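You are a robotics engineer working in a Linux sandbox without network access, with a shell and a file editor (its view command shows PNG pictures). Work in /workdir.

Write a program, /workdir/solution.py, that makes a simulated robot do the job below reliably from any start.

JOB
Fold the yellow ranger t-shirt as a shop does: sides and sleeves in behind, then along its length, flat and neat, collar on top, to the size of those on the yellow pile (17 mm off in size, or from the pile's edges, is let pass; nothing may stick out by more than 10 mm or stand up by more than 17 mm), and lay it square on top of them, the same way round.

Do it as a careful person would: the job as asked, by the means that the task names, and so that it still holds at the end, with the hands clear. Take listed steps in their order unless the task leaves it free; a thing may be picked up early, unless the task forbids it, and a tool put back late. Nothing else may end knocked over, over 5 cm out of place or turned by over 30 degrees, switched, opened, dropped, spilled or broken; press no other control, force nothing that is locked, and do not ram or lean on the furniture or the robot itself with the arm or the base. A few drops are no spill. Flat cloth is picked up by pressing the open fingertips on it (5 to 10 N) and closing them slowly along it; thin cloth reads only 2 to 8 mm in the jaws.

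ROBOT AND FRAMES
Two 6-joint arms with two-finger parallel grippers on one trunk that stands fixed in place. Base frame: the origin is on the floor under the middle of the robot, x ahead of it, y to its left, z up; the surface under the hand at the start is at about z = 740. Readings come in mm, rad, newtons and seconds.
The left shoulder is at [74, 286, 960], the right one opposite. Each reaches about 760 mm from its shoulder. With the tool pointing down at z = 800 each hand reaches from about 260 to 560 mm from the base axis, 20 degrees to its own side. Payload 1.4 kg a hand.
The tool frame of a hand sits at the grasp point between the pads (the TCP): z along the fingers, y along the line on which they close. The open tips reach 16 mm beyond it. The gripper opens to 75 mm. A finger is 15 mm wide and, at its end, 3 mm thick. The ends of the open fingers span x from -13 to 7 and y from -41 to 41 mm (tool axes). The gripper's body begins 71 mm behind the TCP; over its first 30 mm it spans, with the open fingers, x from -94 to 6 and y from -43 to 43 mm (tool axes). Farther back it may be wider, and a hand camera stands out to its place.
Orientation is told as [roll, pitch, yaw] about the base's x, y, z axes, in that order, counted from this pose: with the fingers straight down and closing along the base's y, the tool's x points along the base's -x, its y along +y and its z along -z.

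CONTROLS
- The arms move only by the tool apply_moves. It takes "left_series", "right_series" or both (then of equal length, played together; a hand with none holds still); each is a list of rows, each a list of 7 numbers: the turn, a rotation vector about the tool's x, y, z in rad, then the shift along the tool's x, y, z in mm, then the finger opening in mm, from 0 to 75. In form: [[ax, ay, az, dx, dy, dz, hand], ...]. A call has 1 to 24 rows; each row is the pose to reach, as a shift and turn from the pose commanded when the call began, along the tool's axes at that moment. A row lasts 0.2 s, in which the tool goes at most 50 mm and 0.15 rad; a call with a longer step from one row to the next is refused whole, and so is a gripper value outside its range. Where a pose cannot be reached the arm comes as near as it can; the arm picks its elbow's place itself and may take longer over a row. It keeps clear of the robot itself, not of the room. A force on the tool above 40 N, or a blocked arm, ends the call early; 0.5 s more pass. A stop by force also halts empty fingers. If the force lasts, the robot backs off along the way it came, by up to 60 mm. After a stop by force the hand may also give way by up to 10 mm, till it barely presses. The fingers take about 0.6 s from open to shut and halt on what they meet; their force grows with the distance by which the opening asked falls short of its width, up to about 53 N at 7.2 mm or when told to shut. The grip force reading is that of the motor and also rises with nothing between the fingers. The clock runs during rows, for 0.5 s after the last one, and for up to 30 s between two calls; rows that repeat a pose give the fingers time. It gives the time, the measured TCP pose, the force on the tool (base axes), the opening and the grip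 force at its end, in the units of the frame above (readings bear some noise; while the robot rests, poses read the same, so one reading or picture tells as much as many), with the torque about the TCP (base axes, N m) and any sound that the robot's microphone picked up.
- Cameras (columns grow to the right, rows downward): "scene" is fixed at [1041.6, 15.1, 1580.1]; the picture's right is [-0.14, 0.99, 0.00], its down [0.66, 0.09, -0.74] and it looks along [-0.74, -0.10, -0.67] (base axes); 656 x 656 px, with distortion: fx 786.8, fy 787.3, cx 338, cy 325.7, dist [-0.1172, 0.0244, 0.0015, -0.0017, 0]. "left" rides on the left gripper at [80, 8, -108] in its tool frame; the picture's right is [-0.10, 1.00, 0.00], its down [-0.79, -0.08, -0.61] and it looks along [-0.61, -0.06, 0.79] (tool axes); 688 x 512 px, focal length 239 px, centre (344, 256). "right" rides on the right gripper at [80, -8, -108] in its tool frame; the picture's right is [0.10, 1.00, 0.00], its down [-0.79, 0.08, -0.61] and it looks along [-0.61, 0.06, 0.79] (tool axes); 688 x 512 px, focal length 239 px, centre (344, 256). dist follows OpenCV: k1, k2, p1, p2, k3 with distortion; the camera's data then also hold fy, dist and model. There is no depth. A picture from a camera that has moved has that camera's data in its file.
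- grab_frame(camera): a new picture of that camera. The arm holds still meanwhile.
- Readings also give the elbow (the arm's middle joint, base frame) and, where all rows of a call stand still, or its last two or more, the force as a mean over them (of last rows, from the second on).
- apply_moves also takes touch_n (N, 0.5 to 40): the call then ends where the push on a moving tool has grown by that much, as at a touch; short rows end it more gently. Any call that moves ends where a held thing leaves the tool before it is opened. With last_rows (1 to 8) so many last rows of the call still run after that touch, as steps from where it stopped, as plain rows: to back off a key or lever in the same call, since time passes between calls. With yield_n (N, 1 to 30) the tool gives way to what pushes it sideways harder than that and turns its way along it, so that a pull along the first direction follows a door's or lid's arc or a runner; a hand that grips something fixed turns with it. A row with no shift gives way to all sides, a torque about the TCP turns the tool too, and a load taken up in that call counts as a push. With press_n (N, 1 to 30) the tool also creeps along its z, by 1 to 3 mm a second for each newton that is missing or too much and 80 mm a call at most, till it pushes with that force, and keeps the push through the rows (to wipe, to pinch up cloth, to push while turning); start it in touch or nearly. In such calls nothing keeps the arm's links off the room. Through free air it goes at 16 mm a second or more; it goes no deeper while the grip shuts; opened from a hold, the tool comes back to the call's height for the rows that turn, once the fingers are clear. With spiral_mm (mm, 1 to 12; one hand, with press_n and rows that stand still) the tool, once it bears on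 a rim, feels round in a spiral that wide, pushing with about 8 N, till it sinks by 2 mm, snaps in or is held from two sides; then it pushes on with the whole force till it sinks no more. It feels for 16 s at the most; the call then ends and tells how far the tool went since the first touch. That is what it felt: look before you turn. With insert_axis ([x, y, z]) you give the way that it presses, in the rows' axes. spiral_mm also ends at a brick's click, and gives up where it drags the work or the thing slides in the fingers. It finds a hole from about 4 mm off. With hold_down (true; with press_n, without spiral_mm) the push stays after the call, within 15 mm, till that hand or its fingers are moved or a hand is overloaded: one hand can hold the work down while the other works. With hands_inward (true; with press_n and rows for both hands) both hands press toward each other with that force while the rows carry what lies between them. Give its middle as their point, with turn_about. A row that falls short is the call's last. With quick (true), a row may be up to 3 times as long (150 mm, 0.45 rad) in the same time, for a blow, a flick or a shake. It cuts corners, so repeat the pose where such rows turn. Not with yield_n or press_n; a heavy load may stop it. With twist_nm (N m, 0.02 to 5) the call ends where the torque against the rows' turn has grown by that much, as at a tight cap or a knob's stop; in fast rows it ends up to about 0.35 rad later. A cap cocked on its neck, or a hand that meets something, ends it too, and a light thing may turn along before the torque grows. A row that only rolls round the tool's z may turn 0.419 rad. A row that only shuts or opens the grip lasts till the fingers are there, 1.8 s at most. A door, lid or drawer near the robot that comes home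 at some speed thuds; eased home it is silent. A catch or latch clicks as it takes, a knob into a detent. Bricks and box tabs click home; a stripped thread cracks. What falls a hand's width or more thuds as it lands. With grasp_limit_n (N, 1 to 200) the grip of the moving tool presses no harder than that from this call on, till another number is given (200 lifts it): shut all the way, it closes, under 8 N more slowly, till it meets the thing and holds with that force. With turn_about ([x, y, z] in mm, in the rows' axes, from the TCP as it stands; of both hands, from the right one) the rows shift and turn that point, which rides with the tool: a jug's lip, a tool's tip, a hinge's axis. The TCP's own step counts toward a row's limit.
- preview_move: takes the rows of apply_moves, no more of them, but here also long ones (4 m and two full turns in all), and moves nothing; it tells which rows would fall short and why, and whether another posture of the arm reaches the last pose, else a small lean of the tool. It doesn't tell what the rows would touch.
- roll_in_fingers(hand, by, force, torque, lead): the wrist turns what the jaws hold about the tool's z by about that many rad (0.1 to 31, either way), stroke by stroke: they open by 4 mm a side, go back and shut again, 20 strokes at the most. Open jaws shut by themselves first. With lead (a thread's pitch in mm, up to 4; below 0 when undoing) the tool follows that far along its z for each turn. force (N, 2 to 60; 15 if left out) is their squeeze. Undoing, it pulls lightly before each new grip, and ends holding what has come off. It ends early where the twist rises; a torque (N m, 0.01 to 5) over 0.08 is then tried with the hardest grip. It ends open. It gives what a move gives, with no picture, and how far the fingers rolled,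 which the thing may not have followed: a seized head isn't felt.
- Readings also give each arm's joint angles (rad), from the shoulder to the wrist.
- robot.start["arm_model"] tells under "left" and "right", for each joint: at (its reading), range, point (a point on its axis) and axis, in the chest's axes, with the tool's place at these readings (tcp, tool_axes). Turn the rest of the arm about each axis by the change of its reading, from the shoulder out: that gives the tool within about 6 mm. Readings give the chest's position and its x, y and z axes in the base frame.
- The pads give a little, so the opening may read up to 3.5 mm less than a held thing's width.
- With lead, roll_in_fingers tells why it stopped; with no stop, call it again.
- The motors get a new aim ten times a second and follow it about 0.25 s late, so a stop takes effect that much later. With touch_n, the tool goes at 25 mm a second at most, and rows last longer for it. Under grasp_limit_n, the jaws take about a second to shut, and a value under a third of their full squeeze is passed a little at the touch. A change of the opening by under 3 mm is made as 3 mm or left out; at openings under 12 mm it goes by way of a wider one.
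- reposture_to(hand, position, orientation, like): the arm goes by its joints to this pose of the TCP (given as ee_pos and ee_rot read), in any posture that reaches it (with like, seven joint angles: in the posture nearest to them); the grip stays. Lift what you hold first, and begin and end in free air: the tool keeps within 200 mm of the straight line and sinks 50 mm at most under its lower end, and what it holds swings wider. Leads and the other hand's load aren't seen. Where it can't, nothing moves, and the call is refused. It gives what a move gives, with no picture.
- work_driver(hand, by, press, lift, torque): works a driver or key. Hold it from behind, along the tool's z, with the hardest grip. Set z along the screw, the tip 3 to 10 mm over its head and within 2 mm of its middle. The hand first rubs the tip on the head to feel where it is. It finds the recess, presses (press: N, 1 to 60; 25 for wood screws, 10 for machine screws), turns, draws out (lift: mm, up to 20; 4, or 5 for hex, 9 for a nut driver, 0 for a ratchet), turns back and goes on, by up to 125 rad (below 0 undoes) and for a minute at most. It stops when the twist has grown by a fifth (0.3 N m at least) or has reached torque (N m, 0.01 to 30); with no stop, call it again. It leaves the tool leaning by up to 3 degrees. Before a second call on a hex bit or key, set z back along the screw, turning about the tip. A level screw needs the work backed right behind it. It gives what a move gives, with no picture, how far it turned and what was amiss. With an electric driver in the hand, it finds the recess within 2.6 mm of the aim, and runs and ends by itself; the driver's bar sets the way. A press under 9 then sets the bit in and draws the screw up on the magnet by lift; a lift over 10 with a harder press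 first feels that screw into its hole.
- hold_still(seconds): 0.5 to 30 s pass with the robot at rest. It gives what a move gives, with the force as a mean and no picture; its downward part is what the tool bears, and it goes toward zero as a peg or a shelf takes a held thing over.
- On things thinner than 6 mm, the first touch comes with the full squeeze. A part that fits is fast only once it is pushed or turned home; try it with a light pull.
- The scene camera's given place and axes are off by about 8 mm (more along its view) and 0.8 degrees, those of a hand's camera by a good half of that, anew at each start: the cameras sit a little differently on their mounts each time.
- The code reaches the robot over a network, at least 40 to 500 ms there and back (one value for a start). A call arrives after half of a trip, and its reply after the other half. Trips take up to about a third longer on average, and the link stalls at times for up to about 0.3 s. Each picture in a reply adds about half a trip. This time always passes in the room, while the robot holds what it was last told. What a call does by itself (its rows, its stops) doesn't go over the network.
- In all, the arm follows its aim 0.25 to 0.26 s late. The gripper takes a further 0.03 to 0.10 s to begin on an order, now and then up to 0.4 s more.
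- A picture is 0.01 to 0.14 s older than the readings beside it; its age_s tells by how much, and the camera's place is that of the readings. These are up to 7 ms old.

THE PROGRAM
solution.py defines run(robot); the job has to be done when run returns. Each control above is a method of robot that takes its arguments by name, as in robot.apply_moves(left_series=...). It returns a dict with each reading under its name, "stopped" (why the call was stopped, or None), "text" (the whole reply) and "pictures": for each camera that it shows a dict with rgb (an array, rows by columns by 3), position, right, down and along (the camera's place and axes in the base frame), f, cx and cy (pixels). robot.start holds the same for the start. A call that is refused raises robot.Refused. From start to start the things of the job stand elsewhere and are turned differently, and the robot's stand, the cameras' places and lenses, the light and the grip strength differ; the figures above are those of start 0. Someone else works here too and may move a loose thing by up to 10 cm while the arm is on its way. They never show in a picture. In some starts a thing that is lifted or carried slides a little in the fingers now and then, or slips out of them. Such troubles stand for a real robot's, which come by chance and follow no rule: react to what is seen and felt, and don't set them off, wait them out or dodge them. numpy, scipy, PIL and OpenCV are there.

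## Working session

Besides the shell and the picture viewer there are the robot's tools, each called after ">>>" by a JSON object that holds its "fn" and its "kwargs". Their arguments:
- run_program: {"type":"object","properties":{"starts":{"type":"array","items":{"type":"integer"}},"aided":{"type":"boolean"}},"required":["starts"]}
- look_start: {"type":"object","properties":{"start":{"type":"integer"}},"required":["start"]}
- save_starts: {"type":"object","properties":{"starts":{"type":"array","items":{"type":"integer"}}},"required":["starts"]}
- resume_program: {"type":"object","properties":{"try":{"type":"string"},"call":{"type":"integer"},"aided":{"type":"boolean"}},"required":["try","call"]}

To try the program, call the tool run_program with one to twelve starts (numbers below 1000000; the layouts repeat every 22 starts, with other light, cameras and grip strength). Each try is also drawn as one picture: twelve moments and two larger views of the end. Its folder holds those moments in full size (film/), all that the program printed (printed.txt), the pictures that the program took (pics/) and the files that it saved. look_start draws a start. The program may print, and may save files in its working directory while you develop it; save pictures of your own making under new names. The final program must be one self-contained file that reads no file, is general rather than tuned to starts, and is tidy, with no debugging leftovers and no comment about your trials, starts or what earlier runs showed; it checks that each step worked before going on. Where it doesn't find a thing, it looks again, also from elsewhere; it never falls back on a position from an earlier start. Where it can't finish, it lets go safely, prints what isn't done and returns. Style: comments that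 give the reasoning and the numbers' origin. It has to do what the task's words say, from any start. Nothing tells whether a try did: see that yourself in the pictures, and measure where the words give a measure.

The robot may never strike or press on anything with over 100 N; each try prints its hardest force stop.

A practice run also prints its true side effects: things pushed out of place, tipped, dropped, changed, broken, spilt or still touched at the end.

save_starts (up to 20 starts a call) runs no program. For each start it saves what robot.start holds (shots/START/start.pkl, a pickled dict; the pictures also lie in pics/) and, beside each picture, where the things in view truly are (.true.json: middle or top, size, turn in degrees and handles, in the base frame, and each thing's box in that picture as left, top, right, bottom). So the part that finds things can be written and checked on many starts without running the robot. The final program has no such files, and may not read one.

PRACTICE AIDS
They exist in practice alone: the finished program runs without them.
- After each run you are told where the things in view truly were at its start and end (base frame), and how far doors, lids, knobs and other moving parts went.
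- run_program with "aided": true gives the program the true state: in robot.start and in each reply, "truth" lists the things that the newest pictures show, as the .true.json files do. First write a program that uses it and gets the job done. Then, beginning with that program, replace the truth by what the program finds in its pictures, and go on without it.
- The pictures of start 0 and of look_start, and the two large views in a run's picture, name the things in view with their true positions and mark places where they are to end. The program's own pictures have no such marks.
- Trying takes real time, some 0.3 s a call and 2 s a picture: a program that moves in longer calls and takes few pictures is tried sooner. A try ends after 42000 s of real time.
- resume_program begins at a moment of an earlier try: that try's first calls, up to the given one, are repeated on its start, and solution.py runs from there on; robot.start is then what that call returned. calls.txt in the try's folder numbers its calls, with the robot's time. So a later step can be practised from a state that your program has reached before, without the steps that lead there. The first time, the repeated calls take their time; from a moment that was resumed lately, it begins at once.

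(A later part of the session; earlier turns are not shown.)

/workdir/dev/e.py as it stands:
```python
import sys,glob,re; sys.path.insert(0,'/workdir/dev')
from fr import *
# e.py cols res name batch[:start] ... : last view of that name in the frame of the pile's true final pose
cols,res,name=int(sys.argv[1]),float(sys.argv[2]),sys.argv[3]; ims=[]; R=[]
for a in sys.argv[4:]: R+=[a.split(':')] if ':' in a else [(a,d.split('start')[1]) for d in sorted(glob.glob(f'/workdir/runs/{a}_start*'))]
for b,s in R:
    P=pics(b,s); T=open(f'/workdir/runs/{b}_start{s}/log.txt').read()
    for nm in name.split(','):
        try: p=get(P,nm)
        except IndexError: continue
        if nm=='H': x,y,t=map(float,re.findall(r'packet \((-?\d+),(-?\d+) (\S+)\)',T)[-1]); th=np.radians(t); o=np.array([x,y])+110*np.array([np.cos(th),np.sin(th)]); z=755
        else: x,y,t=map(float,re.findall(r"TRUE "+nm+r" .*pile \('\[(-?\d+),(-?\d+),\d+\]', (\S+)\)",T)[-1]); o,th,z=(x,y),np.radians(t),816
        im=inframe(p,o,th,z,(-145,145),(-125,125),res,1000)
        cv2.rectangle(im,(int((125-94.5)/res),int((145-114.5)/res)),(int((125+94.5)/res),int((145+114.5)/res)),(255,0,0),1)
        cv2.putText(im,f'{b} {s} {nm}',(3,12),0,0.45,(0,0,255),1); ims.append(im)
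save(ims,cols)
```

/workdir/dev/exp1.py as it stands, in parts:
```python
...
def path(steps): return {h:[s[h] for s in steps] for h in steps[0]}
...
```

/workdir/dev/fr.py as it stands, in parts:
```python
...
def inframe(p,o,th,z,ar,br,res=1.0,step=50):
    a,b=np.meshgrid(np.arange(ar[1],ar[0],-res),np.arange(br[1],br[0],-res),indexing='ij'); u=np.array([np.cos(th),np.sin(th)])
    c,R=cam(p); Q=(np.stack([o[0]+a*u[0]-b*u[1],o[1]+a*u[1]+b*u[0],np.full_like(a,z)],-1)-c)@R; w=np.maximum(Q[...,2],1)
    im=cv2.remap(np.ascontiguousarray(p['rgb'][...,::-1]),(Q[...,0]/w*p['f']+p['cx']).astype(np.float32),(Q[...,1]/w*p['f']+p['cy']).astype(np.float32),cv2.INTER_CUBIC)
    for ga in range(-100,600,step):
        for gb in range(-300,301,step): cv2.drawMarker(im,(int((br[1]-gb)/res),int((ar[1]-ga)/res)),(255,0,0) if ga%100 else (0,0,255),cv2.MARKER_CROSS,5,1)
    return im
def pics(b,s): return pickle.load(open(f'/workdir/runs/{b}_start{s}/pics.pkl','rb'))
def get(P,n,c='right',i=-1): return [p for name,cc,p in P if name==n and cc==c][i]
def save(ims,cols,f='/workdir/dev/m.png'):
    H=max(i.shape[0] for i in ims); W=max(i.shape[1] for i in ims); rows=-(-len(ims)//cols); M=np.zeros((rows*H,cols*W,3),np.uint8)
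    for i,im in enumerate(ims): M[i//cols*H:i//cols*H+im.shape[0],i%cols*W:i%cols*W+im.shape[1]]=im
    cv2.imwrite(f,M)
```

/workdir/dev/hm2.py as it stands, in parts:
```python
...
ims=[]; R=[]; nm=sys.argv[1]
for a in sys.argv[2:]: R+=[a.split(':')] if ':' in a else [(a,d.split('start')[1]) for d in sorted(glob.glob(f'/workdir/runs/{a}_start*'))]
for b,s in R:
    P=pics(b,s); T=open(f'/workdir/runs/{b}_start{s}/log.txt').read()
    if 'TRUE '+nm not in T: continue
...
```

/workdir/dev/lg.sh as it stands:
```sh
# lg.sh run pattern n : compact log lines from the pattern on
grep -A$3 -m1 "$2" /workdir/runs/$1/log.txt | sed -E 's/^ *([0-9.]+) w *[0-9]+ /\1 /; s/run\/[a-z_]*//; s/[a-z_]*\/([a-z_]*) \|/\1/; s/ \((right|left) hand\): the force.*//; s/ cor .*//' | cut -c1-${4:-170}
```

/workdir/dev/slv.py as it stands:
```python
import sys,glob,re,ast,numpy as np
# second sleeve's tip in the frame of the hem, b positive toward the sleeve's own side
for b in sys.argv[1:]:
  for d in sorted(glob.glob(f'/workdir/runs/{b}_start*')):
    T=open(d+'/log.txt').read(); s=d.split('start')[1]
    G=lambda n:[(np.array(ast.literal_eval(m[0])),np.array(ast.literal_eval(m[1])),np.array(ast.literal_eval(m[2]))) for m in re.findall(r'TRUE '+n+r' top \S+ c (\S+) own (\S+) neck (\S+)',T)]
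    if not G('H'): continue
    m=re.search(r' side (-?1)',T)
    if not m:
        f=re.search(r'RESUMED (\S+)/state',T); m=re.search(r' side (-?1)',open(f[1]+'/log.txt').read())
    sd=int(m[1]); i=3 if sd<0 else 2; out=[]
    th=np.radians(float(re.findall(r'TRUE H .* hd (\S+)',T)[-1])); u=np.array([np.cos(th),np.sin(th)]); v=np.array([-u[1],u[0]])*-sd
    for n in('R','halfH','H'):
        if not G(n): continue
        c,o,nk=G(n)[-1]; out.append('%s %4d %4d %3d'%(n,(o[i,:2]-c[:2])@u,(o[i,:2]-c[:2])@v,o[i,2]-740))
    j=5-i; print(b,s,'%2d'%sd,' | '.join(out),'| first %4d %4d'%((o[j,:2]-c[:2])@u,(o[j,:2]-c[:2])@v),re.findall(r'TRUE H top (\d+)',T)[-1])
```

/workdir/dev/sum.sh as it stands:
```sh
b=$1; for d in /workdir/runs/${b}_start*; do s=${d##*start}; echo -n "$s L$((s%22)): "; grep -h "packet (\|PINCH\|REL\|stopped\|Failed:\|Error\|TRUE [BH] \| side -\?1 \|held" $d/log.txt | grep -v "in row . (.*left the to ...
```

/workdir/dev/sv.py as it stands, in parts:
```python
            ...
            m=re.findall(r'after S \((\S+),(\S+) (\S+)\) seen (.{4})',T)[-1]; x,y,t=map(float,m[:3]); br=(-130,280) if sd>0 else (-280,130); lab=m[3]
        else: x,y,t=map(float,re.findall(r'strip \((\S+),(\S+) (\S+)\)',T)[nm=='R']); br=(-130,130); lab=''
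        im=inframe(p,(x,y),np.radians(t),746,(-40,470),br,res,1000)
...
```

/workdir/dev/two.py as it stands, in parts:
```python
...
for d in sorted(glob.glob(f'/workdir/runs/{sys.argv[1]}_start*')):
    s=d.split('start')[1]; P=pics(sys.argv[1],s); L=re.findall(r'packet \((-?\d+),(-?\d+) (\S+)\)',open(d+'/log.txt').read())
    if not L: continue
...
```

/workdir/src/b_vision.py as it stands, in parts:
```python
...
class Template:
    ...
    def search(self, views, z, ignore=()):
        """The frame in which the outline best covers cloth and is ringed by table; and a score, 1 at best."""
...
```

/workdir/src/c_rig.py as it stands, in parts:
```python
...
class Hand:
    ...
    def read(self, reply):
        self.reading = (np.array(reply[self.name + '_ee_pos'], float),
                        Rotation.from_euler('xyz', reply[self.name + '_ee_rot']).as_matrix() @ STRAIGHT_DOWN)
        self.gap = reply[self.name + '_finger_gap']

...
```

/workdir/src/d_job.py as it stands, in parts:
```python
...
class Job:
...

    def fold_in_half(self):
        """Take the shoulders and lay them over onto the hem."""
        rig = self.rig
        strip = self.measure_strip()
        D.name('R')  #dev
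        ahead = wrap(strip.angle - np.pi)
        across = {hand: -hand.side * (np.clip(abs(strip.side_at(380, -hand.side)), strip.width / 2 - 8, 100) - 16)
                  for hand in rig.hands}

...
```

```bash
cd /workdir; ls runs | tail -13; bash dev/sum.sh 045 | cut -c1-330; python3 dev/slv.py 045; python3 dev/te.py 045; python3 dev/e.py 4 0.7 pat 045
```

```text
044_start5668
045_start5678
045_start5679
045_start5682
045_start5687
045_start5702
045_start5707
045_start5708
045_start5714
045_start5728
045_start5733
045_start5737
045_start5738
5678 L2: s1;r3.8;l5.0;held 3.6 4.8;r2.8;l2.8;B767;l0.0;r4.2;l1.6;pk -100];H784;r6.0;l6.6;held 6.4 5.6; REL nose [7 -7] neck [219 -16] turn -1.3 size 202 187 top 844.0;
5679 L3: s-1;l3.6;r4.0;held 3.6 4.0;l2.4;r2.8;B768;l3.2;r4.0;pk -94];H776;r6.4;l6.4;held 6.4 6.4; REL nose [3 1] neck [209 3] turn 0.3 size 206 174 top 836.0;
5682 L6: s-1;l3.1;r4.3;held 2.9 4.3;l2.5;r2.9;B764;l3.2;r3.2;pk -99];H782;r6.7;l6.1;held 5.9 6.7; REL nose [-0 8] neck [204 3] turn -0.7 size 199 182 top 838.0;
5687 L11: s1;r2.7;l3.8;held 2.7 3.8;r2.4;l3.2;B775;l3.5;r3.5;pk -95];H785;r6.5;l7.3;held 7.0 6.5; REL nose [-3 -5] neck [206 2] turn -1.3 size 201 181 top 840.0;
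5702 L4: s1;r2.9;l4.9;held 2.7 4.8;r2.7;l2.6;B777;l3.2;r4.4;pk -97];H784;r6.2;l6.8;held 6.5 6.2; REL nose [-0 5] neck [207 -6] turn -4.4 size 201 180 top 839.0;
5707 L9: s-1;l3.7;r4.4;held 3.7 4.1;l2.5;r2.5;B764;l3.0;r3.7;pk -95];H781;r6.9;l6.9;held 6.7 6.7; REL nose [0 4] neck [213 -1] turn -2.1 size 202 189 top 841.0;
5708 L10: s-1;l3.7;r3.9;held 3.6 3.9;l2.4;r3.2;B768;l3.4;r3.6;pk -90];H783;r7.1;l6.6;held 6.5 7.0; REL nose [1 -1] neck [212 2] turn 1.8 size 206 179 top 838.0;
5714 L16: s1;r1.9;r4.7;l4.7;held 4.7 4.7;r3.4;l4.0;held 3.4 4.0;r2.5;l2.8;B770;l2.8;r4.3;pk -97];H775;r7.4;l6.5;held 6.5 7.1; REL nose [4 4] neck [215 19] turn -1.3 size 203 194 top 838.0;
5728 L8: s1;r3.8;l5.0;held 3.8 4.8;r2.8;l3.2;B763;l3.5;r3.0;pk -96];H778;r6.5;l6.8;held 6.5 6.5; REL nose [-3 -7] neck [206 5] turn 2.7 size 208 181 top 839.0;
5733 L13: s1;r3.8;l4.2;held 3.4 4.2;r2.3;l3.0;B766;l3.0;r3.8;pk -101];H774;r4.9;r4.2;r4.2;r1.5; held = {hand: self.grip_side(hand) + [0, taut * hand.side] for hand in (rig.right, rig.left)};<run_path>.Failed: the fingers got no hold of the folded shirt;
5737 L17: s-1;l3.9;r3.5;held 2.7 3.1;l2.3;r2.7;B773;l3.1;r4.3;pk -97];H780;r6.6;l6.2;held 5.5 6.6; REL nose [2 4] neck [211 0] turn 1.5 size 199 189 top 841.0;
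5738 L18: s1;r3.8;l4.3;held 3.8 4.3;r2.3;l2.9;B781;l2.3;r0.0;r2.9;pk -100];H798;r8.1;l6.4;held 6.4 7.8; REL nose [0 2] neck [157 -4] turn 0.5 size 198 175 top 852.0;
045 5678  1 R -102  -50  14 | halfH   21  -20   6 | H   21  -22   5 | first   38   34 784
045 5679 -1 R -101  -49  17 | halfH   -6  -11  11 | H   10  -11  11 | first   43   50 776
045 5682 -1 R  -95  -58  17 | halfH  -12   -4   9 | H    6   -2  10 | first   32   51 782
045 5687  1 R  -97  -59  19 | halfH   20  -18   5 | H   32  -14   5 | first   29   54 785
045 5702  1 R -111  -58  14 | halfH   32  -23  16 | H   34  -26   5 | first   27   55 784
045 5707 -1 R  -97  -49  21 | halfH   -3  -12   5 | H   12  -10   5 | first   47   51 781
045 5708 -1 R -103  -55  19 | halfH   15  -22  10 | H   20  -19   5 | first   48   45 783
045 5714  1 R -106  -47  14 | halfH    7  -22  15 | H   23  -21   8 | first   49   45 775
045 5728  1 R -108  -45  22 | halfH   40  -29  30 | H   26  -36   7 | first   38   58 778
045 5733  1 R -105  -48  15 | halfH    7    7   5 | H    3    7   7 | first   50   44 774
045 5737 -1 R -106  -37  17 | halfH   30  -15  15 | H   25  -20   5 | first   45   51 780
045 5738  1 R -103  -50  16 | halfH   53  -20  33 | H   48  -22   5 | first   34   43 798
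5678 s1 H ang [ 0  2 -1  8] Hc [-1  2] pile vis-true [-9 -7] 0.0 end ang [-5  1  0  2] c [[-104,96],[-106,-104],[95,78],[100,-102]]
5679 s-1 H ang [1 1 2 1] Hc [-1  5] pile vis-true [ -8 -10] -0.5 end ang [-2  1 -3  2] c [[-102,94],[-111,-88],[95,88],[99,-83]]
5682 s-1 H ang [ 0 -2 -1 -2] Hc [-10  -3] pile vis-true [-7 -3] 0.1 end ang [-2  2 -4  2] c [[-105,105],[-118,-89],[85,97],[91,-82]]
5687 s1 H ang [1 4 0 8] Hc [-9  4] pile vis-true [-8 -5] -0.5 end ang [-2  0 -1 -2] c [[-113,88],[-117,-98],[91,80],[85,-97]]
5702 s1 H ang [ 2  1 -4  4] Hc [-8  4] pile vis-true [-4  1] 0.8 end ang [-5  0 -3 -5] c [[-107,97],[-116,-93],[97,78],[82,-95]]
5707 s-1 H ang [ 0  1 -1  0] Hc [-4 -3] pile vis-true [-6 -3] -0.2 end ang [-1 -3 -3 -2] c [[-109,97],[-119,-89],[95,93],[89,-99]]
5708 s-1 H ang [-2  0  2  0] Hc [-1 -9] pile vis-true [-3 -1] -0.0 end ang [3 0 2 3] c [[-115,88],[-108,-87],[92,99],[101,-86]]
5714 s1 H ang [-1  4 -4 -3] Hc [-1  5] pile vis-true [-8 -6] -0.1 end ang [-1  2 -2 -5] c [[-105,101],[-112,-98],[105,97],[89,-90]]
5728 s1 H ang [-3  1  0  2] Hc [-2  3] pile vis-true [-8 -9] -0.4 end ang [2 3 2 4] c [[-122,84],[-114,-99],[88,90],[100,-86]]
5737 s-1 H ang [-1  1  2  4] Hc [-1  0] pile vis-true [-5 -6] -0.3 end ang [2 0 1 4] c [[-113,99],[-112,-88],[84,106],[98,-87]]
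5738 s1 H ang [ 2 -1  0 -2] Hc [-15   1] pile vis-true [-8 -5] 1.2 end ang [-2  4  0  3] c [[-112,95],[-113,-94],[87,87],[95,-79]]
```

View /workdir/dev/m.png

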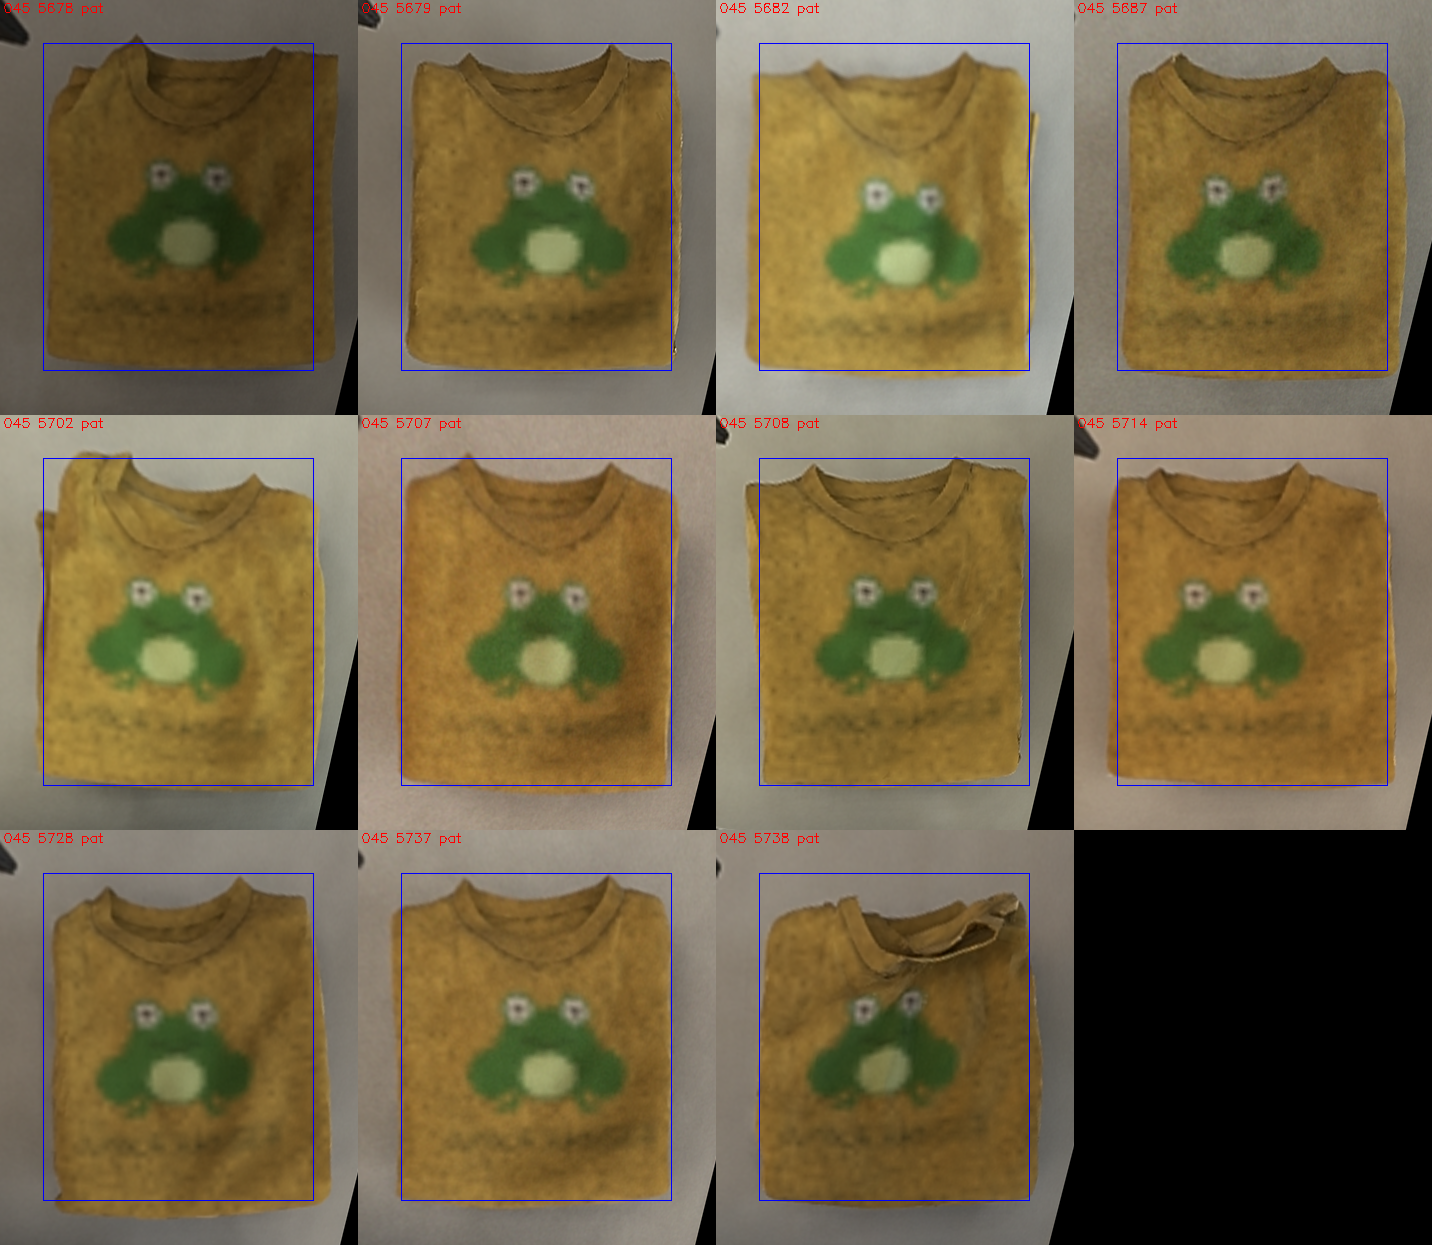

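```bash
cd /workdir; cat > dev/len.py <<'E'
import sys,glob,re,ast,numpy as np
for b in sys.argv[1:]:
  rows=[]
  for d in sorted(glob.glob(f'/workdir/runs/{b}_start*')):
    T=open(d+'/log.txt').read(); s=d.split('start')[1]; out=[]
    for n in('halfH','H','pat'):
        m=re.findall(r'TRUE '+n+r' top \S+ c (\S+) own (\S+) neck (\S+) hd (\S+) sides \S+ cor (\S+)',T)
        if not m: out+=[np.nan]*2; continue
        c,o,nk,hd,cor=[np.array(ast.literal_eval(x)) for x in m[-1]]
        u=nk[:2]-c[:2] if n=='pat' else np.array([1.,0]); th=np.radians(hd); th+=np.round((np.arctan2(u[1],u[0])-th)/(np.pi/2))*np.pi/2; u=np.array([np.cos(th),np.sin(th)])
        nose=np.sort(cor@u)[:2].mean(); out+=[(o[:2,:2]@u).mean()-nose,nk[:2]@u-nose]
    pk=re.findall(r'packet \(.*?\) (\d+) x (\d+)',T); pl=re.findall(r' pile \(.*?\) (\d+) x (\d+)',T)
    if pk: rows.append(out+list(map(float,pk[-1]+pl[-1]))); print(b,s,re.findall(r'VAR LOW (\d+)',T),np.round(rows[-1]))
  print('median',np.nanmedian(rows,0).round())
E
python3 dev/len.py 044 045; python3 dev/sv.py 4 S,B,R 045:5738 045:5678 045:5702 045:5733; cp dev/m.png dev/m1.png;  python3 dev/e.py 6 1.2 H 045; python3 - <<'E'
import cv2,numpy as np
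a=cv2.imread('/workdir/dev/m1.png'); b=cv2.imread('/workdir/dev/m.png'); W=max(a.shape[1],b.shape[1]); f=lambda x:cv2.copyMakeBorder(x,0,0,0,W-x.shape[1],0); cv2.imwrite('/workdir/dev/m.png',np.clip(np.vstack([f(a),f(b)])*1.2,0,255).astype(np.uint8))
E
```

```text
044 5610 [] [176.  67. 172. 214. 174. 220. 221. 195. 229. 197.]
044 5615 [] [205.  95. 178. 205. 183. 213. 208. 199. 217. 206.]
044 5622 [] [188.  73. 176. 212. 177. 214. 218. 191. 217. 195.]
044 5625 [] [174.  75. 171. 220. 170. 218. 226. 196. 226. 211.]
044 5641 [] [189.  80. 171. 197. 180. 210. 204. 195. 226. 198.]
044 5651 [] [181.  74. 167. 208. 170. 210. 205. 201. 231. 197.]
044 5652 [] [197.  86. 182. 216. 185. 221. 218. 199. 226. 204.]
044 5653 [] [193.  87. 170. 202. 177. 211. 209. 193. 221. 196.]
044 5657 [] [187.  92. 168. 207. 172. 208. 211. 203. 216. 195.]
044 5661 [] [199.  83. 182. 213. 185. 214. 219. 201. 223. 203.]
044 5668 [] [194.  77. 173. 212. 173. 210. 214. 191. 219. 197.]
median [189.  80. 172. 212. 177. 213. 214. 196. 223. 197.]
045 5678 ['60'] [203.  77. 181. 207. 184. 214. 203. 203. 226. 202.]
045 5679 ['60'] [223. 113. 177. 204. 180. 205. 205. 190. 214. 192.]
045 5682 ['60'] [218. 108. 182. 202. 185. 205. 211. 199. 211. 198.]
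045 5687 ['60'] [213. 106. 180. 191. 185. 211. 213. 191. 217. 196.]
045 5702 ['76'] [205.  93. 181. 203. 182. 209. 209. 194. 215. 204.]
045 5707 ['76'] [210.  98. 173. 213. 179. 216. 216. 189. 226. 195.]
045 5708 ['76'] [212.  99. 173. 208. 180. 212. 212. 184. 219. 188.]
045 5714 ['76'] [218. 100. 172. 209. 176. 213. 212. 203. 217. 201.]
045 5728 ['92'] [203.  93. 172. 217. 173. 213. 221. 193. 223. 199.]
045 5733 ['92'] [215.  97. 181. 219.  nan  nan 217. 203. 215. 179.]
045 5737 ['92'] [208.  95. 171. 205. 177. 212. 208. 191. 217. 196.]
045 5738 ['92'] [196.  83. 177. 149. 176. 165. 212. 197. 208. 195.]
median [211.  97. 177. 206. 180. 212. 212. 194. 217. 196.]
```

View /workdir/dev/m.png

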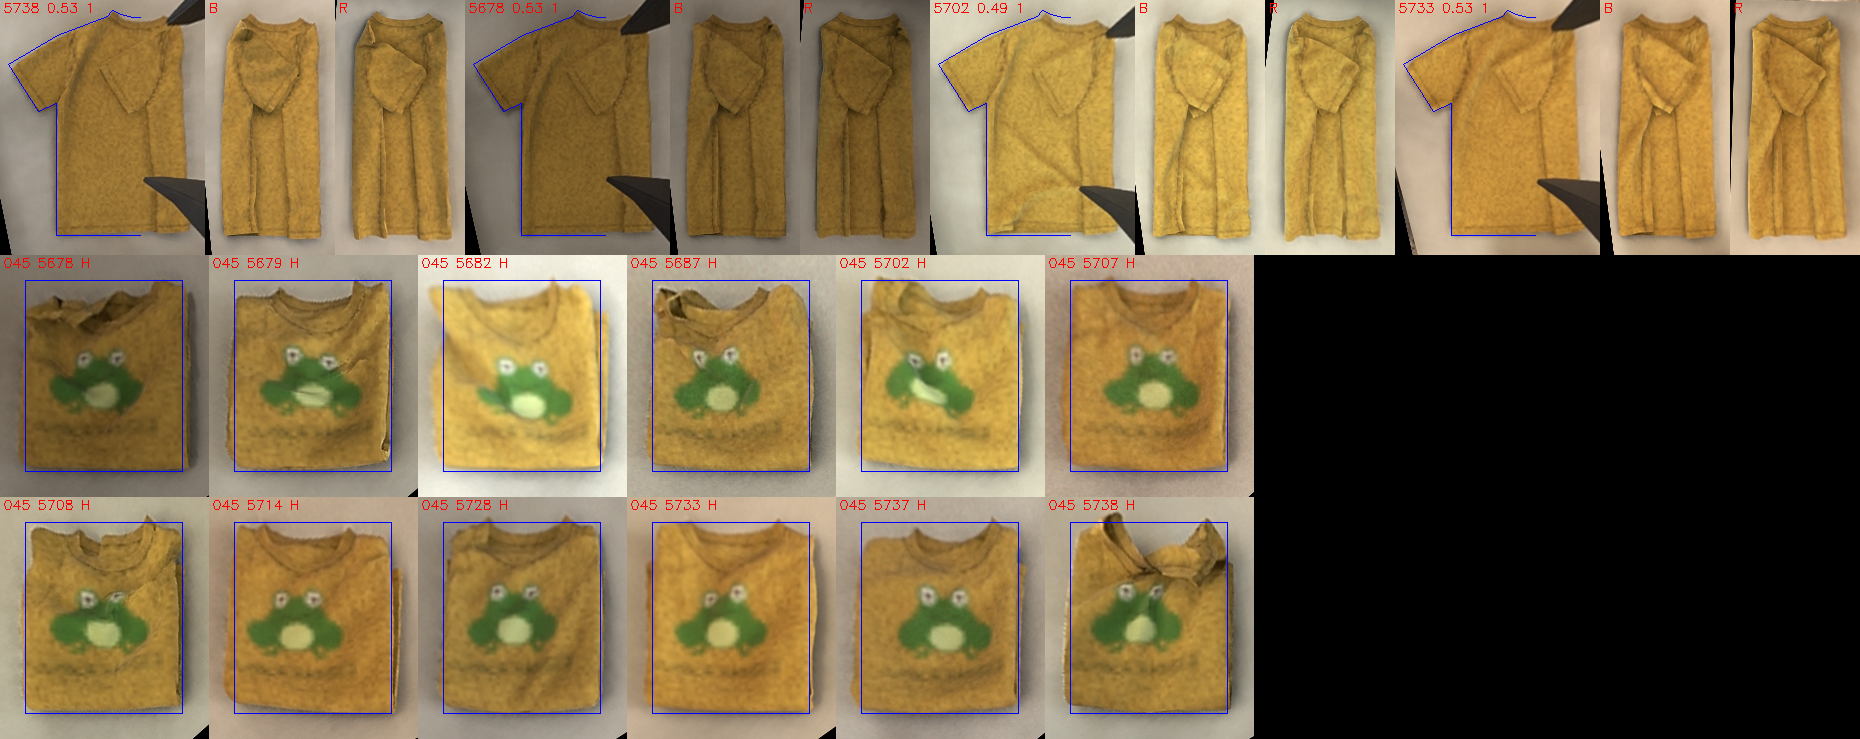

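```bash
cd /workdir; for s in 5738 5678; do bash dev/lg.sh 045_start$s "STATE fold_in_half" 34 130 | tail -n +5; done; python3 - <<'E'
import sys; sys.path.insert(0,'dev')
from fr import *
ims=[]
for s in('5738','5678'):
  P=pics('045',s)
  for n,c,p in P:
    if n in('fold_in_half','halfH'):
        im=np.clip(p['rgb'][...,::-1]*(1.3 if s=='5738' else 2.2),0,255).astype(np.uint8)[0:330,130:560]
        im=cv2.resize(im,None,fx=0.7,fy=0.7,interpolation=cv2.INTER_AREA); cv2.putText(im,s+n+c,(3,12),0,0.45,(0,0,255),1); ims.append(im)
save(ims,5)
E
```

```text
111.8 strip (687,58 184.2) 434 x 187 [(95, -102), (95, -94), (88, -93)]
111.8 TRUE R top 781.0 c [454,42,747] own [[681,95,748],[677,20,757],[346,81,756],[352,-25,753]] neck [253,33,742] hd 3.6 sides [4
113.9 jump r 271,-65,800 e 1,1,-3 F 4,4,-1 g 74.8  
115.5 jump l 259,123,802 e 3,1,-1 F 5,0,0 g 12.8  
115.5 edge left -1.3565368850903903
115.5 edge right None
117.1 pinch l 272,100,760 e 1,-4,4 F 1,2,3 g 39.7 | r 284,-44,759 e 3,1,3 F 1,0,3 g 39.7  
118.0 pinch l 271,102,749 e 0,-4,4 F 0,-1,3 g 39.7 | r 282,-45,748 e 4,1,3 F 0,-1,2 g 39.7  
119.2 pinch l 273,102,745 e 2,-5,0 F -2,2,12 g 39.7 | r 282,-46,743 e 4,0,-2 F -1,-2,9 g 39.7  
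121.1 pinch l 296,97,746 e 6,-11,1 F -5,2,10 g 2.3 | r 274,-48,742 e -24,-3,-3 F -8,-4,10 g 0.0  
122.3 pinch l 287,99,764 e -7,5,-17 F 1,0,-4 g 2.3 | r 297,-37,766 e -2,-7,-16 F 2,2,-3 g 0.0  
122.3 PINCH left op 40 gap 2.3
122.3 PINCH right op 40 gap 0.0
123.5 fold_in_half r 296,-37,766 e -2,-2,-4 F 1,0,-2 g 40.0  
124.8 fold_in_half r 275,-63,803 e 4,3,0 F 2,3,-1 g 40.0  
124.8 edge right -15.042771079334234
126.4 pinch r 302,-44,758 e -4,-1,2 F -3,-1,2 g 40.0  
127.2 pinch r 305,-43,748 e -4,-1,2 F -2,-1,2 g 40.0  
128.5 pinch r 311,-43,744 e 2,0,-2 F -2,0,3 g 40.0  
130.4 pinch r 336,-34,744 e 7,7,-2 F -4,-1,7 g 2.9  
131.5 pinch r 325,-33,756 e -3,-7,-26 F -1,-3,-3 g 2.9  
131.5 PINCH right op 40 gap 2.9
131.5 VAR LOW 92
135.8 fold_in_half l 421,128,842 e 1,-7,4 F -6,-1,0 g 2.3 | r 456,-47,843 e -1,6,5 F -10,-1,-1 g 2.9  
135.8 TRUE halfH top 869.0 c [420,32,769] own [[529,75,748],[526,1,756],[471,58,773],[449,-10,788]] neck [414,44,852] hd 6.3 sides
135.8 drawn [-83.47728471174744, -82.06434133425755]
138.5 fold_in_half l 529,135,768 e 0,-7,7 F -11,0,1 g 2.3 | r 523,-37,776 e 4,10,15 F 8,3,2 g 2.9  
140.1 release l 547,137,770 e 2,-6,9 F -3,0,1 g 29.6 | r 538,-40,773 e 3,7,12 F 0,0,2 g 29.9  
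141.6 release l 557,143,837 e 2,0,-4 F 6,-1,-1 g 29.6 | r 543,-45,831 e -3,1,-10 F 6,1,-2 g 29.9  
141.6 STATE bring_pile_near
143.2 jump r 304,-429,1003 e 4,1,-7 F 3,-2,0 g 29.9  
139.9 strip (689,63 184.8) 433 x 187 [(96, -99), (94, -94), (87, -90)]
139.9 TRUE R top 767.0 c [455,45,747] own [[679,103,750],[680,25,755],[347,83,754],[354,-28,746]] neck [254,31,742] hd 8.1 sides [
142.7 jump r 273,-63,800 e 0,0,-3 F 3,3,-1 g 74.8  
144.5 jump l 261,123,801 e 3,2,-2 F 5,-1,-1 g 12.4  
144.5 edge left None
144.5 edge right -0.9707522659778318
147.1 pinch l 274,101,759 e 3,-2,3 F 0,2,3 g 39.6 | r 286,-41,761 e 2,2,5 F -1,-3,3 g 39.8  
148.2 pinch l 271,102,748 e 2,-1,3 F 1,0,3 g 39.6 | r 285,-41,749 e 3,2,4 F 0,0,3 g 39.8  
149.7 pinch l 272,103,744 e 3,-1,-1 F -1,2,12 g 39.6 | r 288,-39,745 e 6,4,1 F 0,0,9 g 39.8  
151.8 pinch l 264,105,742 e -25,0,-4 F -9,2,11 g 0.0 | r 309,-32,746 e 7,10,2 F -4,-2,8 g 4.4  
153.2 pinch l 288,98,770 e -3,7,-11 F 0,0,-5 g 0.0 | r 301,-36,760 e -1,-9,-20 F 1,1,-6 g 4.2  
153.2 PINCH left op 40 gap 0.0
153.2 PINCH right op 40 gap 4.2
154.7 fold_in_half l 288,97,770 e -2,4,-4 F 0,0,-2 g 40.0  
156.3 fold_in_half l 261,120,803 e 3,-1,0 F 4,-3,-2 g 40.0  
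156.3 edge left -19.038104586120166
158.5 pinch l 298,107,757 e -1,3,1 F 0,0,0 g 40.0  
159.7 pinch l 300,105,749 e -1,3,2 F -2,2,2 g 40.0  
161.3 pinch l 304,104,744 e 3,2,-3 F -2,0,4 g 40.0  
163.4 pinch l 326,100,743 e 6,-5,-3 F -5,1,10 g 2.4  
165.2 pinch l 320,100,761 e -3,10,-22 F 1,1,-3 g 1.6  
165.2 PINCH left op 40 gap 1.6
165.2 VAR LOW 60
170.0 fold_in_half l 448,136,811 e 0,-1,5 F -6,0,1 g 1.6 | r 436,-47,810 e 1,3,4 F -8,-2,0 g 4.2  
170.0 TRUE halfH top 830.0 c [412,42,761] own [[535,82,751],[533,5,755],[431,65,746],[432,7,766]] neck [409,23,810] hd 2.3 sides [
170.0 drawn [-76.28028332046964, -73.58693374331308]
173.4 fold_in_half l 513,140,767 e 2,-2,6 F -3,0,0 g 1.6 | r 554,-37,767 e 0,3,6 F 6,3,0 g 4.2  
175.3 release l 528,140,767 e 3,-3,6 F -6,0,1 g 29.6 | r 577,-35,774 e 9,4,13 F -5,-2,2 g 29.8  
177.4 release l 537,143,833 e 1,0,-8 F 4,-1,-2 g 29.6 | r 583,-37,841 e 3,1,0 F 6,2,0 g 29.8  
177.4 STATE bring_pile_near
179.2 jump r 303,-429,1010 e 3,1,0 F 5,-1,3 g 29.8  
```

View /workdir/dev/m.png

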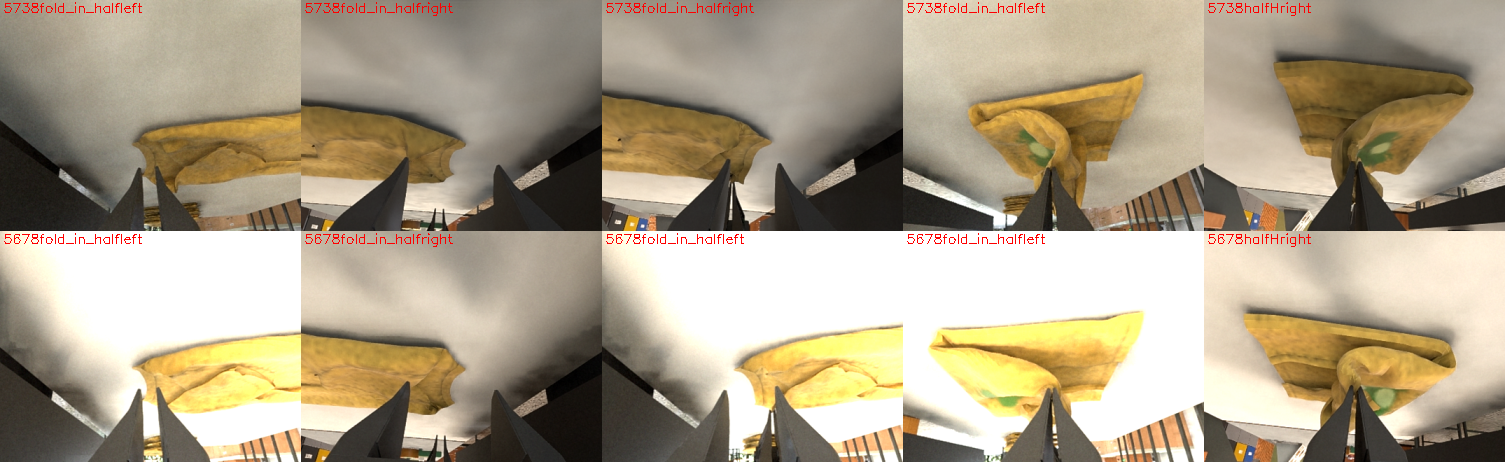

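```bash
cd /workdir; cat > dev/sh.py <<'E'
import sys,glob,re; sys.path.insert(0,'/workdir/dev')
from fr import *
# shoulders before H (seen as the robot does: left hand on the left, collar down) and after H
ims=[]; R=[]
for a in sys.argv[2:]: R+=[a.split(':')] if ':' in a else [(a,d.split('start')[1]) for d in sorted(glob.glob(f'/workdir/runs/{a}_start*'))]
for b,s in R:
    P=pics(b,s); T=open(f'/workdir/runs/{b}_start{s}/log.txt').read()
    if 'packet (' not in T: continue
    x,y,t=map(float,re.findall(r'strip \((\S+),(\S+) (\S+)\)',T)[-1]); U=T[T.index('STATE fold_in_half'):]; res=0.9
    A=inframe(get(P,'R'),(x,y),np.radians(t),748,(360,465),(-115,115),res,1000)[:,::-1].copy()
    for bb in(-78,78): cv2.drawMarker(A,(int((115+bb)/res),int((465-425)/res)),(255,0,0),cv2.MARKER_CROSS,7,1)
    x,y,t=map(float,re.findall(r'packet \((-?\d+),(-?\d+) (\S+)\)',T)[-1])
    B=inframe(get(P,'H'),(x,y),np.radians(t),755,(130,245),(-115,115),res,1000)[:,::-1]
    im=np.vstack([A[:,::-1],B[:,::-1]]); im=np.clip(im*(170/np.median(im[...,2])),0,255).astype(np.uint8)
    e=re.findall(r'edge (.)\S+ (\S+)',U); cv2.putText(im,s+' s'+re.search(r' side (-?1)',T)[1]+' '+' '.join(h+(v if v=='None' else str(round(float(v)))) for h,v in e),(3,12),0,0.42,(0,0,255),1); ims.append(im)
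save(ims,int(sys.argv[1]))
E
python3 dev/sh.py 6 044 045
```

```text
(no output)
```

View /workdir/dev/m.png

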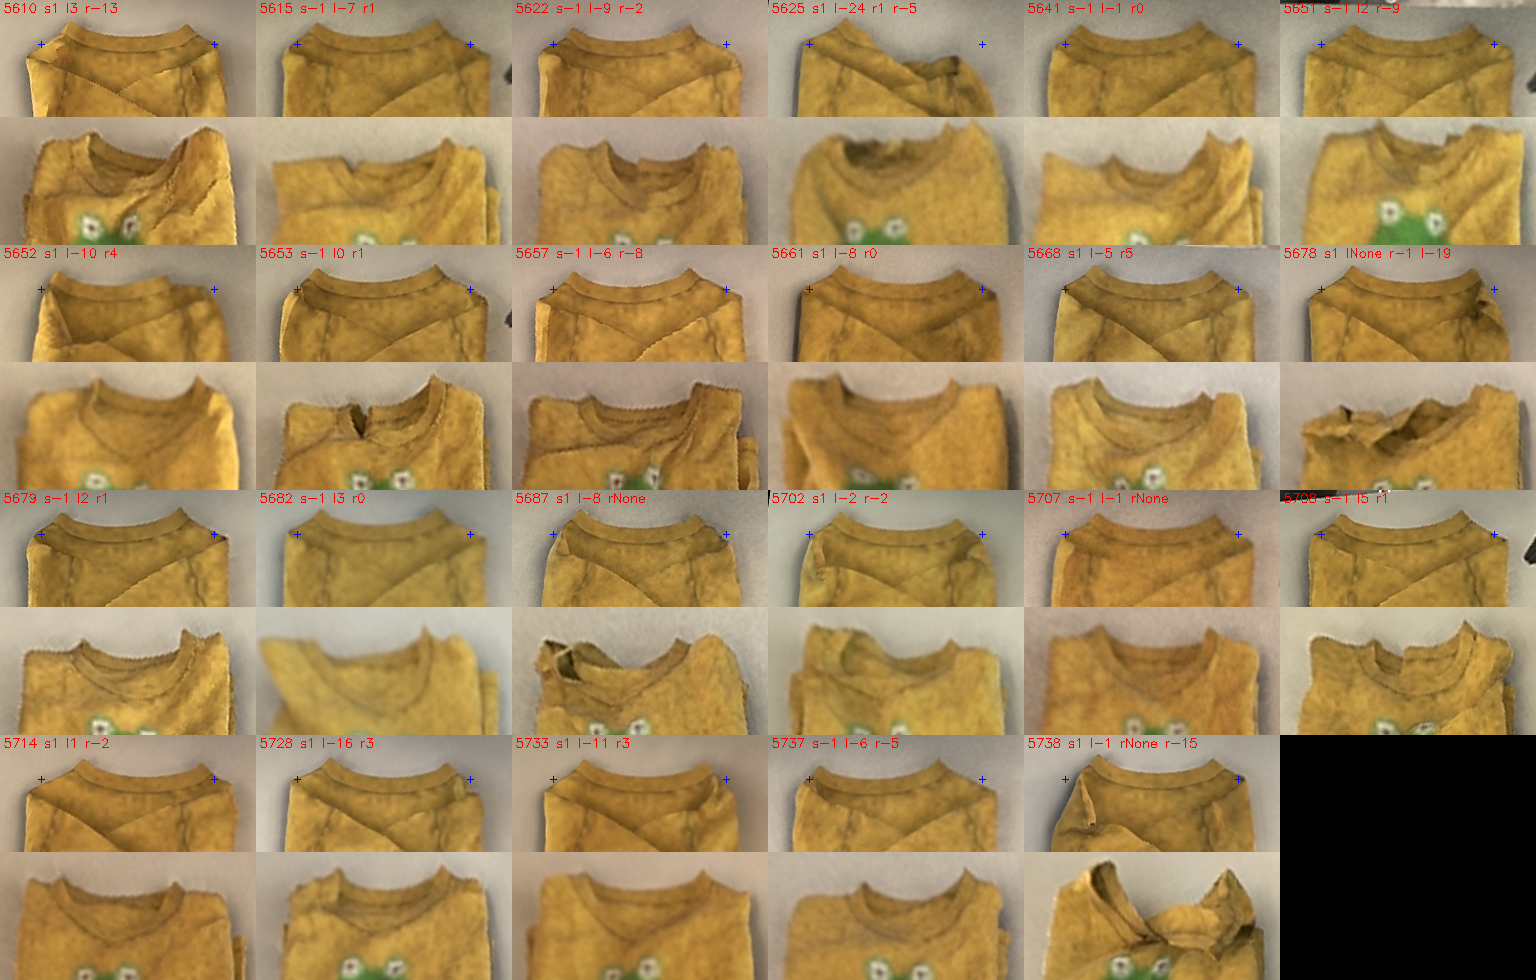

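```bash
cd /workdir; python3 - <<'E'
import glob,re,ast,numpy as np
for b in('044','045'):
  for d in sorted(glob.glob(f'/workdir/runs/{b}_start*')):
    T=open(d+'/log.txt').read(); s=d.split('start')[1]
    if 'TRUE H ' not in T: continue
    x,y,t=map(float,re.findall(r'strip \((\S+),(\S+) (\S+)\)',T)[-1]); u=np.array([np.cos(np.radians(t)),np.sin(np.radians(t))]); A=lambda p:(np.array(p)[...,:2]-[x,y])@u
    G=lambda n:[ast.literal_eval(z) for z in re.findall(r'TRUE '+n+r' top \S+ c (\S+) own (\S+) neck (\S+)',T)[-1]]
    dr=eval(re.findall(r'drawn (.*)',T)[-1]); hem=70-np.mean([z for z in dr if z is not None])
    U=T[T.index('drawn'):]; m=re.search(r'fold_in_half \| l (\S+) e (\S+) .*\| r (\S+) e (\S+)',U); f=lambda z:np.array(eval(z))
    print(b,s,re.findall(r'VAR LOW (\d+)',T),'hem R %.0f seen %.0f true %.0f after %.0f'%(A(G('R')[1][:2]).mean(),hem,A(G('halfH')[1][:2]).mean(),A(G('H')[1][:2]).mean()),'hands beyond true hem',(A(G('H')[1][:2]).mean()-A([f(m[1]),f(m[3])])).round(),'neck beyond',round(A(G('H')[1][:2]).mean()-A(G('H')[2])),'neck R',round(A(G('R')[2])))
E
grep -h "SIDE" runs/04[345]_*/log.txt | awk '{print $5}' | sort -n | tr '\n' ' '; bash dev/lg.sh 045_start5733 "STATE lay_on_pile" 50 110
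```

```text
044 5610 [] hem R 20 seen 154 true 172 after 169 hands beyond true hem [13. 13.] neck beyond 42 neck R 444
044 5615 [] hem R 12 seen 149 true 159 after 156 hands beyond true hem [-4.  7.] neck beyond 27 neck R 435
044 5622 [] hem R 10 seen 148 true 157 after 156 hands beyond true hem [3. 5.] neck beyond 36 neck R 432
044 5625 [] hem R 18 seen 156 true 167 after 168 hands beyond true hem [-11.  -5.] neck beyond 49 neck R 411
044 5641 [] hem R 11 seen 148 true 163 after 155 hands beyond true hem [3. 6.] neck beyond 27 neck R 432
044 5651 [] hem R 14 seen 152 true 166 after 166 hands beyond true hem [13.  6.] neck beyond 40 neck R 430
044 5652 [] hem R 8 seen 159 true 166 after 164 hands beyond true hem [-6.  7.] neck beyond 34 neck R 431
044 5653 [] hem R 13 seen 154 true 166 after 163 hands beyond true hem [ 9. 12.] neck beyond 32 neck R 436
044 5657 [] hem R 17 seen 155 true 175 after 173 hands beyond true hem [11. 19.] neck beyond 40 neck R 431
044 5661 [] hem R 5 seen 150 true 157 after 156 hands beyond true hem [-5.  2.] neck beyond 32 neck R 431
044 5668 [] hem R 10 seen 151 true 164 after 164 hands beyond true hem [ 7. 13.] neck beyond 39 neck R 435
045 5678 ['60'] hem R 9 seen 145 true 156 after 148 hands beyond true hem [-21.   5.] neck beyond 26 neck R 436
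045 5679 ['60'] hem R 17 seen 149 true 167 after 148 hands beyond true hem [7. 4.] neck beyond 27 neck R 436
045 5682 ['60'] hem R 11 seen 145 true 161 after 126 hands beyond true hem [ -7. -10.] neck beyond 20 neck R 435
045 5687 ['60'] hem R 11 seen 146 true 160 after 143 hands beyond true hem [-4. -0.] neck beyond 10 neck R 436
045 5702 ['76'] hem R 9 seen 152 true 160 after 144 hands beyond true hem [-5. -5.] neck beyond 21 neck R 434
045 5707 ['76'] hem R 9 seen 150 true 162 after 161 hands beyond true hem [13. 17.] neck beyond 40 neck R 434
045 5708 ['76'] hem R 10 seen 147 true 160 after 148 hands beyond true hem [11. 13.] neck beyond 35 neck R 433
045 5714 ['76'] hem R 9 seen 140 true 155 after 143 hands beyond true hem [ 9. 10.] neck beyond 33 neck R 433
045 5728 ['92'] hem R 8 seen 149 true 162 after 159 hands beyond true hem [ 1. 17.] neck beyond 45 neck R 432
045 5733 ['92'] hem R 5 seen 145 true 154 after 151 hands beyond true hem [ 0. 15.] neck beyond 38 neck R 431
045 5737 ['92'] hem R 12 seen 145 true 163 after 161 hands beyond true hem [11. 18.] neck beyond 35 neck R 431
045 5738 ['92'] hem R 8 seen 153 true 161 after 160 hands beyond true hem [  9. -10.] neck beyond -28 neck R 435
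1.5 4.2 4.2 4.5 4.9 5.0 5.5 5.5 5.6 5.9 5.9 6.1 6.1 6.2 6.2 6.2 6.2 6.2 6.2 6.4 6.4 6.4 6.4 6.4 6.4 6.5 6.5 6.5 6.5 6.5 6.5 6.5 6.5 6.6 6.6 6.6 6.6 6.7 6.7 6.7 6.7 6.8 6.8 6.9 6.9 7.0 7.0 7.0 7.0 7.0 7.1 7.1 7.1 7.1 7.2 7.2 7.2 7.3 7.5 7.6 7.8 7.8 7.8 8.2 8.4 8.5 8.5 146.9 STATE lay_on_pile
148.5 jump r 497,-75,809 e -5,-3,-4 F -7,-2,-2 g 74.9  
149.7 pinch r 506,-57,770 e 5,0,11 F 5,2,1 g 54.7  
150.5 pinch r 502,-58,756 e 4,0,11 F -3,-2,1 g 54.7  
151.7 pinch r 502,-59,747 e 4,-1,2 F -3,-1,2 g 54.7  
154.3 pinch r 509,-26,745 e 11,4,0 F -4,-3,7 g 4.9  
155.3 pinch r 499,-25,748 e -1,2,-33 F 0,-1,-1 g 4.9  
155.3 PINCH right op 55 gap 4.9
156.9 grip_side r 499,-33,770 e -2,1,-13 F 5,2,-3 g 4.9  
157.7 jump r 498,-36,772 e -3,-2,-11 F 4,2,-2 g 4.9  
158.7 grip_side r 507,-34,761 e 6,1,6 F 1,1,4 g 4.9  
158.7 SIDE r 4.9
160.0 let_go_sides r 501,-25,762 e 3,-1,-3 F 5,0,-3 g 38.4  
161.6 let_go_sides r 498,-87,815 e -1,2,-10 F 4,1,-5 g 38.4  
163.1 jump r 501,-72,817 e 0,0,4 F -8,-3,-2 g 38.4  
164.3 pinch r 504,-58,769 e 3,-1,10 F -3,-2,2 g 57.4  
165.1 pinch r 501,-54,756 e 2,1,11 F 4,1,1 g 57.4  
166.3 pinch r 500,-55,748 e 1,1,3 F 0,1,2 g 57.4  
169.1 pinch r 508,-27,743 e 9,0,-2 F -5,-3,7 g 4.2  
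170.1 pinch r 498,-26,746 e -3,-4,-35 F 2,-1,-2 g 4.2  
170.1 PINCH right op 57 gap 4.2
172.1 grip_side r 497,-30,779 e -4,2,-4 F 5,2,-3 g 4.2  
172.9 jump r 499,-32,779 e -2,0,-4 F 0,0,0 g 4.2  
173.9 grip_side r 505,-32,761 e 3,0,6 F 0,1,2 g 4.2  
173.9 SIDE r 4.2
175.1 let_go_sides r 498,-23,761 e 0,-2,-4 F 3,0,-2 g 37.6  
176.7 let_go_sides r 497,-85,817 e -2,1,-8 F 4,1,-5 g 37.6  
178.2 jump r 502,-71,817 e 1,1,4 F -11,-5,0 g 37.6  
179.3 pinch r 503,-54,770 e 2,1,11 F 1,0,2 g 60.8  
180.1 pinch r 502,-54,756 e 3,1,11 F 1,0,2 g 60.8  
181.3 pinch r 502,-54,747 e 2,1,2 F 0,1,1 g 60.8  
184.3 pinch r 509,-24,742 e 10,0,-3 F -1,-2,5 g 4.2  
185.3 pinch r 500,-23,747 e -2,-2,-34 F 1,-1,-1 g 4.2  
185.3 PINCH right op 61 gap 4.2
186.9 grip_side r 499,-28,777 e -2,0,-6 F 7,3,-5 g 4.2  
187.7 jump r 500,-28,776 e -1,0,-7 F 3,1,-1 g 4.2  
188.8 grip_side r 505,-27,762 e 4,1,7 F 2,0,3 g 4.2  
188.8 SIDE r 4.2
190.0 let_go_sides r 498,-17,761 e 0,1,-4 F 3,0,-2 g 38.4  
191.6 let_go_sides r 498,-81,819 e 0,1,-6 F 3,2,-3 g 38.4  
193.1 jump r 502,-71,818 e 1,1,5 F 1,0,1 g 38.4  
194.3 pinch r 503,-55,772 e 2,2,13 F 1,0,2 g 55.5  
195.1 pinch r 501,-57,757 e 1,2,12 F -1,-1,2 g 55.5  
196.2 pinch r 501,-58,748 e 1,2,3 F 2,0,3 g 55.5  
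198.8 pinch r 506,-30,743 e 6,2,-2 F 2,0,5 g 1.5  
199.8 pinch r 494,-30,744 e -8,-3,-37 F 0,0,-3 g 1.5  
199.8 PINCH right op 55 gap 1.5
201.8 grip_side r 498,-32,782 e -3,2,-1 F 8,2,-4 g 1.5  
202.7 jump r 502,-35,783 e 0,0,0 F 0,0,1 g 1.5  
203.7 grip_side r 506,-34,760 e 4,0,5 F -1,1,2 g 1.5  
203.7 SIDE r 1.5
```

```bash
cd /workdir; grep -h "each\|packet (\|TRUE H" runs/045_start5733/log.txt | cut -c1-230; python3 - <<'E'
import sys; sys.path.insert(0,'dev')
from fr import *
np.set_printoptions(precision=1,suppress=True,linewidth=200)
ims=[]
P=pics('045','5733')
for n,c,p in P:
    if n in('grip_side','H','measure'):
        im=np.clip(p['rgb'][...,::-1]*1.2,0,255).astype(np.uint8)[0:330,130:560]
        if n!='grip_side': im=cv2.resize(im[0:220,70:356],(430,330),interpolation=cv2.INTER_CUBIC)
        cv2.putText(im,n+c,(3,12),0,0.45,(0,0,255),1); ims.append(im); e=p['error']
print(np.degrees(e[:6]),e[6:9],np.degrees(e[9:12]),e[12:])
save(ims,3)
E
```

```text
136.4 w2409 each [(354,22 3.1) 216 x 205, (354,34 -1.4) 218 x 200]
136.4 w2409 packet (354,29 0.5) 217 x 203 [(98, -96), (102, -107), (102, -101)]
136.4 w2409 TRUE H top 774.0 c [453,28,752] own [[536,74,746],[530,-11,749],[456,20,747],[503,-17,755]] neck [571,30,742] hd -1.1 sides [213,177,212,188] cor [[351,-66],[564,-66],[565,111],[353,122]] pile ('[450,-385,792]', -1.0)
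[ 0.3  0.5 -0.9  0.9  1.4  1.8] [-4.7  0.3 -2.2] [-0.8  0.3 -0. ] [-0.   0.  -3.9 -2. ]
```

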